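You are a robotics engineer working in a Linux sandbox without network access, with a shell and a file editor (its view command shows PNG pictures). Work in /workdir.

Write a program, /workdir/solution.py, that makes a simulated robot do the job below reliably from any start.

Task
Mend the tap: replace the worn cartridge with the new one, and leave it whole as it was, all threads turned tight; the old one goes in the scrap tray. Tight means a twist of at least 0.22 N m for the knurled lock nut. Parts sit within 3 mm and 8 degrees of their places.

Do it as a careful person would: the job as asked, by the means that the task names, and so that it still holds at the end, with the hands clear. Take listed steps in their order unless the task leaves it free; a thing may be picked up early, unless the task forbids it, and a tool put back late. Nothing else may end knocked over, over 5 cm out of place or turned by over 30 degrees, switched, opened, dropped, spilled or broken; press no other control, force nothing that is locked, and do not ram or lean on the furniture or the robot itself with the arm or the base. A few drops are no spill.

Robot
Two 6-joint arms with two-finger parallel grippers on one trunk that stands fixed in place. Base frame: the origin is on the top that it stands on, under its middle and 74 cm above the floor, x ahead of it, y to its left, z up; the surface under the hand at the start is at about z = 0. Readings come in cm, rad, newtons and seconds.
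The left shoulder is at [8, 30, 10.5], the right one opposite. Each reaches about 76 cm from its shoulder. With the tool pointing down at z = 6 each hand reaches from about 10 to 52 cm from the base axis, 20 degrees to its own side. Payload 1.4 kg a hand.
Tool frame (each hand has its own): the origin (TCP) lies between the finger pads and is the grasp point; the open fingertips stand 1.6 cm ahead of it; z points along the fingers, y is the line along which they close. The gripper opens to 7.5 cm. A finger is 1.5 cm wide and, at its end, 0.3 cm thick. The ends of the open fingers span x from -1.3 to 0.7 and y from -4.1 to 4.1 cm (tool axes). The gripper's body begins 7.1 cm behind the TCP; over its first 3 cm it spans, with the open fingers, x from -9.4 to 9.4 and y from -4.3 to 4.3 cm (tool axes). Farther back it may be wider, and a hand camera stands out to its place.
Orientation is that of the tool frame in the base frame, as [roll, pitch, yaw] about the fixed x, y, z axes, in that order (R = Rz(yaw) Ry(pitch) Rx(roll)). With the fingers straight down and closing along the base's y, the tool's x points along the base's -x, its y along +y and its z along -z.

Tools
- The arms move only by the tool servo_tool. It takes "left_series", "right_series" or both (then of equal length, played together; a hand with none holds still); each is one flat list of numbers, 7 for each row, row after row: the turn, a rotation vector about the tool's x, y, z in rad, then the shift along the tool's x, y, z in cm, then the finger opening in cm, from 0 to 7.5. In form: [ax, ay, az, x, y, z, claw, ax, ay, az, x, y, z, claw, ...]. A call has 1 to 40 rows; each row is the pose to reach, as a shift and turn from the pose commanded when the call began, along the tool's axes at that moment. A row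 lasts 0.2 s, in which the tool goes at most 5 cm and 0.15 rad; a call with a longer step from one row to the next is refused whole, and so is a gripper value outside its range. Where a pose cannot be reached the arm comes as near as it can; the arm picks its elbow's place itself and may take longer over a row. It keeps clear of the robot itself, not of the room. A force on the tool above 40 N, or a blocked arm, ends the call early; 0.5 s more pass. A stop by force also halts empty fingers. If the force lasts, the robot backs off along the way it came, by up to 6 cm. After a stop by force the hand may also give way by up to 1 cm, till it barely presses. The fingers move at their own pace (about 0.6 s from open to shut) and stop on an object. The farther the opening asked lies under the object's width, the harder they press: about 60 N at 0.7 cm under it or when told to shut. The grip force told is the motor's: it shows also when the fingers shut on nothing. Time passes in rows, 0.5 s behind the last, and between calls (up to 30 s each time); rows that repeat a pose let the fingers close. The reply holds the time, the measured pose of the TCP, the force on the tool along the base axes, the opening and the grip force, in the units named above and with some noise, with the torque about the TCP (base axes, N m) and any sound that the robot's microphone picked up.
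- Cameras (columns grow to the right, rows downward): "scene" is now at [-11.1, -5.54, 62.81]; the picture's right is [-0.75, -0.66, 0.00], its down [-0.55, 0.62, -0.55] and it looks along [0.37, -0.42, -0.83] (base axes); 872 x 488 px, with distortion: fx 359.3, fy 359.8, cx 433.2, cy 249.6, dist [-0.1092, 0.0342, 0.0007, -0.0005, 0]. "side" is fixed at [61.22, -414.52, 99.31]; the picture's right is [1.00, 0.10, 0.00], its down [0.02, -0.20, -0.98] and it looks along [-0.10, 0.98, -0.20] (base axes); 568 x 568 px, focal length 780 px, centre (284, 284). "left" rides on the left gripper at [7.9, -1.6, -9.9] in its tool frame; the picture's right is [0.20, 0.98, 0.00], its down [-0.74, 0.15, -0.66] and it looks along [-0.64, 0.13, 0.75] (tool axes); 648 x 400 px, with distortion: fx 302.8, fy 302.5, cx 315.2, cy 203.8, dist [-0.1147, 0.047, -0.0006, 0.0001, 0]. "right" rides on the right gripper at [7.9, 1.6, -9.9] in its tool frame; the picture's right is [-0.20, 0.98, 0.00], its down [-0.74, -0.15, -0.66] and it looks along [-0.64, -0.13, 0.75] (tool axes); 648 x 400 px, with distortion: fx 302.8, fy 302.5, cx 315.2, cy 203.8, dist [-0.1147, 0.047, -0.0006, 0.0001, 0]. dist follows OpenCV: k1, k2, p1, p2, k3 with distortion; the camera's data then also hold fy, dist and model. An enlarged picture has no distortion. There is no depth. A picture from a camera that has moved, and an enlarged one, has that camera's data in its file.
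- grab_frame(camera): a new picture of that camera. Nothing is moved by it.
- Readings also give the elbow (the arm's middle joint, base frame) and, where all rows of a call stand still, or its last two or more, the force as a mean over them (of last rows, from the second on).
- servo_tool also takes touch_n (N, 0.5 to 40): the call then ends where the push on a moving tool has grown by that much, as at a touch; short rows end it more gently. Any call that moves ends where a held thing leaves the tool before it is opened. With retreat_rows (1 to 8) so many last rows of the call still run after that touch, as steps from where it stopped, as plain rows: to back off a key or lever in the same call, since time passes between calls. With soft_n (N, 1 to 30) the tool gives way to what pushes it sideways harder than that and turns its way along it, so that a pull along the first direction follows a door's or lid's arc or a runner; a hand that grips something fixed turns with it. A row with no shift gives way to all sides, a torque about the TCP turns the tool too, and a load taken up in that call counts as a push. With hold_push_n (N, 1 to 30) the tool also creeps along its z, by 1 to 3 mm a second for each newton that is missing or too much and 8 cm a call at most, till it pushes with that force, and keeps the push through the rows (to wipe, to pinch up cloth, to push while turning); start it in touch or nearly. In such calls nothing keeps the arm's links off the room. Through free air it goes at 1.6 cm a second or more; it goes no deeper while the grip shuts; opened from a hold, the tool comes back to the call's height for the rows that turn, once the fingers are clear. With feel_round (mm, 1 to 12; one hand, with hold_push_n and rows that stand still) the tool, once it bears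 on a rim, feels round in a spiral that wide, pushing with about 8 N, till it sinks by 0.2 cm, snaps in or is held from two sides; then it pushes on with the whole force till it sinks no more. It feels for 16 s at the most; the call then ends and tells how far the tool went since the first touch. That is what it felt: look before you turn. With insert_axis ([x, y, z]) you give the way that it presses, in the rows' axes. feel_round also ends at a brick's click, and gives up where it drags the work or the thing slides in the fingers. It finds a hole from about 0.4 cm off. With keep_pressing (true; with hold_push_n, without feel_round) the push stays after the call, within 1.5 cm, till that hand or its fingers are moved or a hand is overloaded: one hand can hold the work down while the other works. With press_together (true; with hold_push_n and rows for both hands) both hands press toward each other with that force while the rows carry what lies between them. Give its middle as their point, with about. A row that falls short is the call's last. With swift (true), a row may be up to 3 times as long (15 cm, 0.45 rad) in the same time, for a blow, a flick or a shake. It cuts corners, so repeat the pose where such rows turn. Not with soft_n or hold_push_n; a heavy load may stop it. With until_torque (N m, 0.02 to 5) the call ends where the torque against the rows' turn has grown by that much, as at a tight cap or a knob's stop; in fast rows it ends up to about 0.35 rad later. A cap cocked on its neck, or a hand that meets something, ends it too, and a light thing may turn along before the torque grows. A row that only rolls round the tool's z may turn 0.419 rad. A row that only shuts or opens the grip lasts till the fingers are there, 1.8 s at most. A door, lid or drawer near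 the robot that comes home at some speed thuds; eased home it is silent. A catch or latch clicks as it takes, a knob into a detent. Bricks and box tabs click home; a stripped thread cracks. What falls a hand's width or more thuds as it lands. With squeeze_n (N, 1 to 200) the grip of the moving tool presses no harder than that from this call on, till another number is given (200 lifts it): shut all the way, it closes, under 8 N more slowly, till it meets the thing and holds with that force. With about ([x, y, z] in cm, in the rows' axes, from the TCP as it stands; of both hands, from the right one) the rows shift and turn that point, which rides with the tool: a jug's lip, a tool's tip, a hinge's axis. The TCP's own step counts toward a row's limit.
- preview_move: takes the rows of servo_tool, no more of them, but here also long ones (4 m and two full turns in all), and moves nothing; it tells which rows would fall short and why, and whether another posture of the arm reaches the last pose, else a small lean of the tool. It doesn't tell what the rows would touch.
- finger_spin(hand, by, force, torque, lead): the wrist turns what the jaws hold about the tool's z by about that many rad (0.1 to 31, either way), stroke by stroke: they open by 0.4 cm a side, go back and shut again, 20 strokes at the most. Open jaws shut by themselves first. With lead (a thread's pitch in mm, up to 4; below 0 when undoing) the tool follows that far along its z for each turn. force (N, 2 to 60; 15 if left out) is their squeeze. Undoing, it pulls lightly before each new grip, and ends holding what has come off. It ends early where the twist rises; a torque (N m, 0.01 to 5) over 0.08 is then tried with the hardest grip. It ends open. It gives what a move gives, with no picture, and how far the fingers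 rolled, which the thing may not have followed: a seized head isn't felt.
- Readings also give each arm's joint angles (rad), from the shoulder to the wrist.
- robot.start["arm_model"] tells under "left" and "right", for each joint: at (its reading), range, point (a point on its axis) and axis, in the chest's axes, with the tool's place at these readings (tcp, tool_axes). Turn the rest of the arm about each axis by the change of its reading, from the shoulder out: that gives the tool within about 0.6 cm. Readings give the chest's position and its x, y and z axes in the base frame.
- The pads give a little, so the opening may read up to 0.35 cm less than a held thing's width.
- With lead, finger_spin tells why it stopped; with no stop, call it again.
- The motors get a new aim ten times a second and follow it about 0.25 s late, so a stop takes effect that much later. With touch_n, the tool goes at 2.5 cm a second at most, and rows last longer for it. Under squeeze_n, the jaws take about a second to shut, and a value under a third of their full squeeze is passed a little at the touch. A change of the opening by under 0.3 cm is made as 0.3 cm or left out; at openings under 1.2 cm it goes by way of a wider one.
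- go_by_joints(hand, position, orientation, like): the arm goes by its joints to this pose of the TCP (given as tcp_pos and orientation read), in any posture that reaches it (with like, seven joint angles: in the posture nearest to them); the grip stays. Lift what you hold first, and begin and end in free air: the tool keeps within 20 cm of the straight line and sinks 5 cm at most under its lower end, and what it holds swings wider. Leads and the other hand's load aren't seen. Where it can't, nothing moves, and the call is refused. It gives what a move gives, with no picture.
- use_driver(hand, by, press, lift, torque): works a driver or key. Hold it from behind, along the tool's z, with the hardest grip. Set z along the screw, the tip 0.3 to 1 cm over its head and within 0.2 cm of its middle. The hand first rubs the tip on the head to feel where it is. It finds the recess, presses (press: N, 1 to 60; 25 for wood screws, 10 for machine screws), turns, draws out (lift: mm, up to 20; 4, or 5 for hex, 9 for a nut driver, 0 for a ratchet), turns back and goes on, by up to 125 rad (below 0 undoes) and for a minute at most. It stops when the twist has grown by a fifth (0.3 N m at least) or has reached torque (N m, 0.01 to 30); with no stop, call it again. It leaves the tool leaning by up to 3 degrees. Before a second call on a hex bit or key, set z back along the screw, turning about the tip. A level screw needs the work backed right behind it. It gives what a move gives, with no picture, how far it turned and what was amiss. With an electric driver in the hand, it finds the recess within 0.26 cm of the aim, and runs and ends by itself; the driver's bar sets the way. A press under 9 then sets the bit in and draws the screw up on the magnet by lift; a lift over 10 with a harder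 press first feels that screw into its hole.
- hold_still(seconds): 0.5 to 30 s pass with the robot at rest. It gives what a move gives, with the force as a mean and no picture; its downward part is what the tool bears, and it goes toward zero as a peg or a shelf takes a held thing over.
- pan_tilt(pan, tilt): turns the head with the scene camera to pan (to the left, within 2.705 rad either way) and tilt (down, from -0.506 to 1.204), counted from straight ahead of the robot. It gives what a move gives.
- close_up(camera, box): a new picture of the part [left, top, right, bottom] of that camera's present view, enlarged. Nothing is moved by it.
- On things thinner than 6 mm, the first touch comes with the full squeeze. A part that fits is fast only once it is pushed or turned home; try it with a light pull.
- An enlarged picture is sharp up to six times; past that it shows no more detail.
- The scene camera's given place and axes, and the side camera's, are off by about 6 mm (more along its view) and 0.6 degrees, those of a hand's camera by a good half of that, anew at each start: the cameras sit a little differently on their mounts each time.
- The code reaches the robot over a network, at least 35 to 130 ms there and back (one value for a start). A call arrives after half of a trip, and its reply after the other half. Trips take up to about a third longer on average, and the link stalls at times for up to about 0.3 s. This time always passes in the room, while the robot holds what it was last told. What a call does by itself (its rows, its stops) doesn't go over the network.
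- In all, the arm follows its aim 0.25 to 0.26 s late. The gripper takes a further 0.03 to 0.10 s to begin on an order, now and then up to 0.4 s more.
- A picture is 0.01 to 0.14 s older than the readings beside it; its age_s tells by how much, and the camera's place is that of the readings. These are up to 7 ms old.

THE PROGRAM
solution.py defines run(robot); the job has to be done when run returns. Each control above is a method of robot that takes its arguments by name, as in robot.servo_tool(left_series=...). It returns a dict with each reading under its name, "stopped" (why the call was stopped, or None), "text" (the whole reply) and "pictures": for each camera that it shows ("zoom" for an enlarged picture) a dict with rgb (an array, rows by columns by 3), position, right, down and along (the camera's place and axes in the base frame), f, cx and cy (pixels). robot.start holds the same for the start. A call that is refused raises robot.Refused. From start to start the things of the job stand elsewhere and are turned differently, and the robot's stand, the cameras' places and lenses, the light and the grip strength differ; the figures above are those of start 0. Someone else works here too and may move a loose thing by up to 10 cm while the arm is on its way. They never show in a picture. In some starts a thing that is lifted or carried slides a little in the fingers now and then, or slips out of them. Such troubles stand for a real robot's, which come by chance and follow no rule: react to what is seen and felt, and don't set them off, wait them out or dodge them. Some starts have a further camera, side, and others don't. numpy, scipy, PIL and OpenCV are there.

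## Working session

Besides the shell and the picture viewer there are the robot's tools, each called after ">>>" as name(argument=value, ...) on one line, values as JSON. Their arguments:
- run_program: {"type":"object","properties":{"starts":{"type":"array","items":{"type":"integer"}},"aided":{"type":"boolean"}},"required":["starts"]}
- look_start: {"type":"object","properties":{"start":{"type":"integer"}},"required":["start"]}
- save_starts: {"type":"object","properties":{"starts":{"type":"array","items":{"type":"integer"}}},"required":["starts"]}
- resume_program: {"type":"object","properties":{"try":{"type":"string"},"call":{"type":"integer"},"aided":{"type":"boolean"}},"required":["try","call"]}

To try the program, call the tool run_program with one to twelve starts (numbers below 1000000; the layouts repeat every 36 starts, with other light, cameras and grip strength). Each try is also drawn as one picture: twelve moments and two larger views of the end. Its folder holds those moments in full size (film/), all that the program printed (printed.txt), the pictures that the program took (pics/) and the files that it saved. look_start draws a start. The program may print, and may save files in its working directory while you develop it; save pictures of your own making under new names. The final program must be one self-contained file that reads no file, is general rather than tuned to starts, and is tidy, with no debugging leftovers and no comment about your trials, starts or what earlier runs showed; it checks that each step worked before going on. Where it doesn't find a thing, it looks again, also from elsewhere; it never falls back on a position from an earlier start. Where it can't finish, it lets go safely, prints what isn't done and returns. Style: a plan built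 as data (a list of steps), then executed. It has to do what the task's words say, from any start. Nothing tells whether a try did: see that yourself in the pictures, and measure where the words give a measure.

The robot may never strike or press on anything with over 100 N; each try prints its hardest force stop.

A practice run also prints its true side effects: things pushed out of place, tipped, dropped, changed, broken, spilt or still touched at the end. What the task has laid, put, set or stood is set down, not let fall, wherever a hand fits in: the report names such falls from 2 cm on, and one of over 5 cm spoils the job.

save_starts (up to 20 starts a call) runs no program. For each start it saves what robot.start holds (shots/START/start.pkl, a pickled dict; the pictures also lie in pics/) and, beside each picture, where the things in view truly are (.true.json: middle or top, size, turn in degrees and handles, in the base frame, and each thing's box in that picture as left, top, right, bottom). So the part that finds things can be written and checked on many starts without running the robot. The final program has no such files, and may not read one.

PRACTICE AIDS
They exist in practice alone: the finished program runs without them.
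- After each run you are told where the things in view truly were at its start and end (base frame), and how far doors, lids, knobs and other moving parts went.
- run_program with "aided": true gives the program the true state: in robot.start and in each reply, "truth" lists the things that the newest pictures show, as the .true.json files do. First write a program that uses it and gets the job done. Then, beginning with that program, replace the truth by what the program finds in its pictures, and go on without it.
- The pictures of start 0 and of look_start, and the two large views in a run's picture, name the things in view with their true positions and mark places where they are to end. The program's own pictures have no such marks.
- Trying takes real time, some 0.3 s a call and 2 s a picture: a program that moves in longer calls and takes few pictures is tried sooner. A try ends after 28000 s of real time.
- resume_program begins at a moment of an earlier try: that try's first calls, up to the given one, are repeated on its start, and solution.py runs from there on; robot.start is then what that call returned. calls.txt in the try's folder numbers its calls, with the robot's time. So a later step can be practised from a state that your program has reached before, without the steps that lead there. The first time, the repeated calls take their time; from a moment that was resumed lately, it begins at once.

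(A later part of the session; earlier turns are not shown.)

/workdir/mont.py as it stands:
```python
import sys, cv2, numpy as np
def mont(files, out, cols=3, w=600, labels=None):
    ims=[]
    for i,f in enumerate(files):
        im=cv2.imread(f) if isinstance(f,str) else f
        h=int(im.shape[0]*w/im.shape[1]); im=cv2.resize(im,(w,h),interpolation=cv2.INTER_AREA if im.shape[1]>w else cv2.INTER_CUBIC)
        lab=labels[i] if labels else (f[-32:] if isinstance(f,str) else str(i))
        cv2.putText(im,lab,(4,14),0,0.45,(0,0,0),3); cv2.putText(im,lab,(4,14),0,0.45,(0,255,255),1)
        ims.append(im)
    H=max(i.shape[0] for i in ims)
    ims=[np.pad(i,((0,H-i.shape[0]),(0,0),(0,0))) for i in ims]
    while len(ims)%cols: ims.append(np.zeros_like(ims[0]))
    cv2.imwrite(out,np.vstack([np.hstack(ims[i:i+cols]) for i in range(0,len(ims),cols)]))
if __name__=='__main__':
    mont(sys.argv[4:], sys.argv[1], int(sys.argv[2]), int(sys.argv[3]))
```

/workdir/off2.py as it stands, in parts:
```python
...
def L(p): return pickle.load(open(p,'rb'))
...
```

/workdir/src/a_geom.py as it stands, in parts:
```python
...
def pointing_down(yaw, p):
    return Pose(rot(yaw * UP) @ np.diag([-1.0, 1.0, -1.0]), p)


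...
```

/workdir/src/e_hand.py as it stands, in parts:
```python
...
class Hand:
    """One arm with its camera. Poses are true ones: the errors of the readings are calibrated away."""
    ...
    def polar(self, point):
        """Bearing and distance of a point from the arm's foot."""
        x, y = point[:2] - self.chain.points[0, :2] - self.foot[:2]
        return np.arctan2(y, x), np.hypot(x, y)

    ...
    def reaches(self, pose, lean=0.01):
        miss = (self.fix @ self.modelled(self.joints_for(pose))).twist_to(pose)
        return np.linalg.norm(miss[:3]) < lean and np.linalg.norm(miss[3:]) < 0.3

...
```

View /workdir/view/a.png

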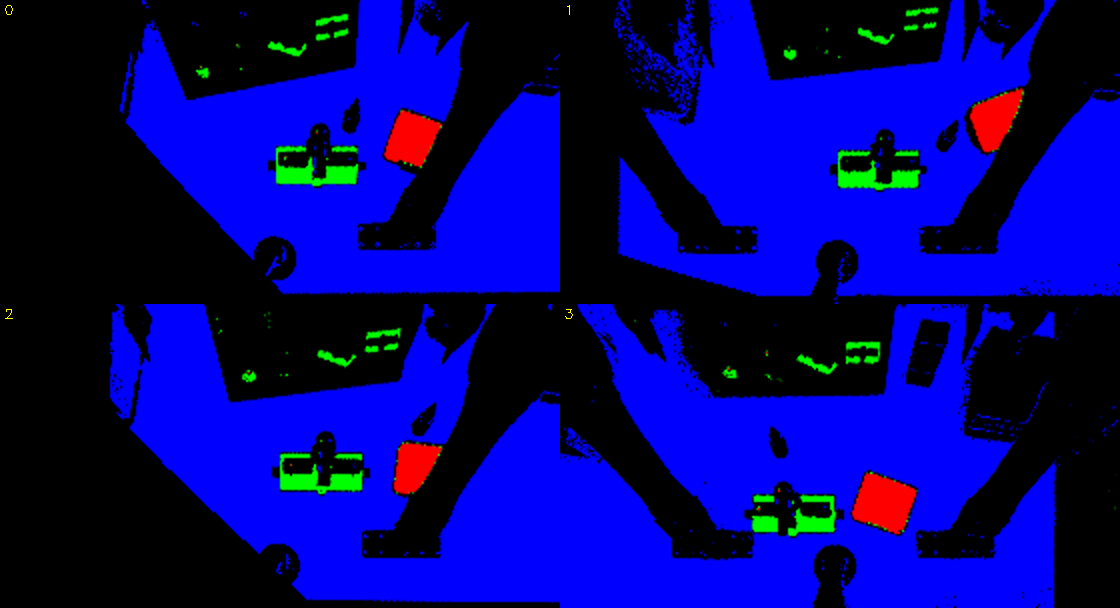

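```bash
cd /workdir; cat > t10.py <<'E'
from off2 import *
class R: pass
for s in range(20):
    d=L(f'shots/{s}/start.pkl'); T={}
    for f in glob.glob(f'shots/{s}/pics/*.true.json'): T.update({t['name']:t for t in json.load(open(f))['things'] if 'centre' in t})
    r=R(); r.start=d; tap=np.array(T['chrome dome cover']['centre']); h=Hand(r,'right' if tap[1]<0 else 'left')
    c=T['new cartridge']; print(s,h.side,tap[:2],'cart',c['centre'][:2],round(h.polar(np.array(c['centre']))[1]),'tray',T['scrap tray']['centre'][:2],round(h.polar(np.array(T['scrap tray']['centre']))[1]),'leaf',T['leaflet']['centre'][:2],T['leaflet']['yaw'],np.round(d['right_tcp_pos']),np.round(d['left_tcp_pos']),'side' in d['pictures'])
for rr in (12,14,16,20,30,35,40,45,50,55):
    print(rr,[[max([z for z in range(0,25) if h.reaches(pointing_down(-psi,(6+rr,30,z)),ln)] or [-1]) for ln in(.01,.2)] for psi in (0,1.0,1.9)],[min([z for z in range(0,25) if h.reaches(pointing_down(-psi,(6+rr,30,z)))] or [-1]) for psi in (0,1,1.9)])
E
python3 t10.py
```

```text
0 right [ 23.5 -10. ] cart [33.4, -18.2] 30 tray [28.3, -34.1] 23 leaf [53.1, 3.1] -79.0 [ 40. -30.  13.] [40. 30. 13.] True
1 right [ 23.5 -10. ] cart [34.4, -18.8] 31 tray [36.9, -31.8] 31 leaf [58.8, -3.0] -88.0 [ 40. -30.  13.] [40. 30. 13.] True
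2 right [ 23.5 -10. ] cart [34.8, -18.6] 31 tray [21.0, -41.4] 19 leaf [56.6, -0.8] -85.0 [ 40. -30.  13.] [40. 30. 11.] True
3 right [ 23.5 -10. ] cart [29.8, -26.2] 24 tray [34.6, -40.2] 30 leaf [57.8, -3.0] -83.0 [ 40. -30.  13.] [40. 30. 12.] False
4 right [ 23.5 -20. ] cart [32.8, -21.2] 28 tray [16.9, -49.6] 22 leaf [52.1, -20.7] -106.0 [ 39. -22.  13.] [40. 30. 13.] True
5 right [ 23.5 -20. ] cart [28.2, -39.2] 24 tray [14.5, -53.4] 25 leaf [57.4, -21.1] -102.0 [ 40. -30.  13.] [40. 30. 13.] True
6 right [ 23.5 -10. ] cart [34.7, -16.3] 32 tray [39.3, -38.8] 34 leaf [58.5, -4.2] -78.0 [ 40. -30.  13.] [40. 30. 13.] False
7 right [ 23.5 -20. ] cart [33.3, -19.9] 29 tray [19.4, -43.9] 19 leaf [59.8, -11.7] -93.0 [ 40. -30.  13.] [40. 30. 13.] True
8 right [ 23.5 -20. ] cart [34.9, -24.4] 29 tray [14.6, -53.4] 25 leaf [58.2, -7.4] -101.0 [ 40. -30.  13.] [40. 30. 12.] True
9 right [ 23.5 -10. ] cart [34.5, -34.0] 29 tray [23.4, -34.6] 18 leaf [52.9, -6.9] -82.0 [ 40. -30.  13.] [40. 30. 13.] False
10 right [ 23.5 -10. ] cart [34.2, -19.5] 30 tray [27.0, -37.6] 22 leaf [58.5, -3.1] -101.0 [ 40. -30.  13.] [40. 30. 11.] True
11 right [ 23.5 -10. ] cart [38.7, -23.6] 33 tray [30.7, -40.2] 27 leaf [55.0, -12.1] -92.0 [ 40. -30.  13.] [40. 30. 13.] True
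12 right [ 23.5 -10. ] cart [38.4, -8.6] 39 tray [31.9, -36.6] 27 leaf [55.6, -12.2] -81.0 [ 40. -30.  13.] [40. 30. 12.] True
13 right [ 23.5 -10. ] cart [14.2, -0.7] 30 tray [25.8, -33.0] 20 leaf [53.5, -9.7] -105.0 [ 39. -22.  13.] [40. 30. 13.] True
14 right [ 23.5 -20. ] cart [32.4, -35.0] 27 tray [18.2, -46.7] 21 leaf [62.6, -21.2] -91.0 [ 40. -30.  13.] [40. 30. 13.] True
15 right [ 23.5 -10. ] cart [12.9, -16.2] 15 tray [40.7, -38.9] 36 leaf [52.6, -7.4] -91.0 [ 40. -30.  13.] [40. 30. 12.] True
16 right [ 23.5 -10. ] cart [34.2, -17.2] 31 tray [29.8, -37.0] 25 leaf [54.7, -3.6] -94.0 [ 40. -30.  13.] [40. 30. 13.] True
17 right [ 23.5 -20. ] cart [33.8, -41.1] 30 tray [16.9, -47.0] 20 leaf [59.6, -12.9] -94.0 [ 40. -30.  13.] [40. 30. 13.] True
18 left [13.5 10. ] cart [29.1, 13.3] 29 tray [15.4, -11.9] 43 leaf [52.2, 8.9] -89.0 [ 40. -30.  13.] [40. 30. 13.] True
19 right [ 23.5 -10. ] cart [11.8, -13.6] 17 tray [27.2, -43.4] 25 leaf [50.0, 1.8] -101.0 [ 40. -30.  13.] [40. 30. 13.] True
12 [[-1, -1], [-1, -1], [-1, -1]] [-1, -1, -1]
14 [[-1, -1], [-1, -1], [-1, -1]] [-1, -1, -1]
16 [[-1, -1], [-1, -1], [-1, -1]] [-1, -1, -1]
20 [[-1, -1], [-1, -1], [-1, -1]] [-1, -1, -1]
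30 [[-1, -1], [-1, -1], [-1, -1]] [-1, -1, -1]
35 [[-1, -1], [-1, -1], [-1, -1]] [-1, -1, -1]
40 [[-1, -1], [-1, -1], [-1, -1]] [-1, -1, -1]
45 [[-1, -1], [-1, -1], [-1, -1]] [-1, -1, -1]
50 [[-1, -1], [-1, -1], [-1, -1]] [-1, -1, -1]
55 [[-1, -1], [-1, -1], [-1, -1]] [-1, -1, -1]
```

```bash
cd /workdir; sed -i 's/(6+rr,30,z)/(6+rr,-30,z)/g; s/^for s in range(20)/for s in range(1)/' t10.py; python3 t10.py
```

```text
0 right [ 23.5 -10. ] cart [33.4, -18.2] 30 tray [28.3, -34.1] 23 leaf [53.1, 3.1] -79.0 [ 40. -30.  13.] [40. 30. 13.] True
12 [[15, 17], [14, 17], [12, 15]] [0, 0, 0]
14 [[16, 19], [15, 18], [13, 16]] [0, 0, 0]
16 [[16, 19], [16, 19], [14, 18]] [0, 0, 0]
20 [[17, 21], [17, 21], [16, 20]] [0, 0, 0]
30 [[16, 21], [17, 22], [17, 22]] [0, 0, 0]
35 [[14, 20], [15, 21], [16, 22]] [0, 0, 0]
40 [[11, 17], [12, 19], [14, 21]] [0, 0, 0]
45 [[5, 13], [7, 15], [11, 19]] [0, 0, 0]
50 [[-1, 6], [-1, 10], [6, 15]] [-1, -1, 0]
55 [[-1, -1], [-1, -1], [-1, 8]] [-1, -1, -1]
```

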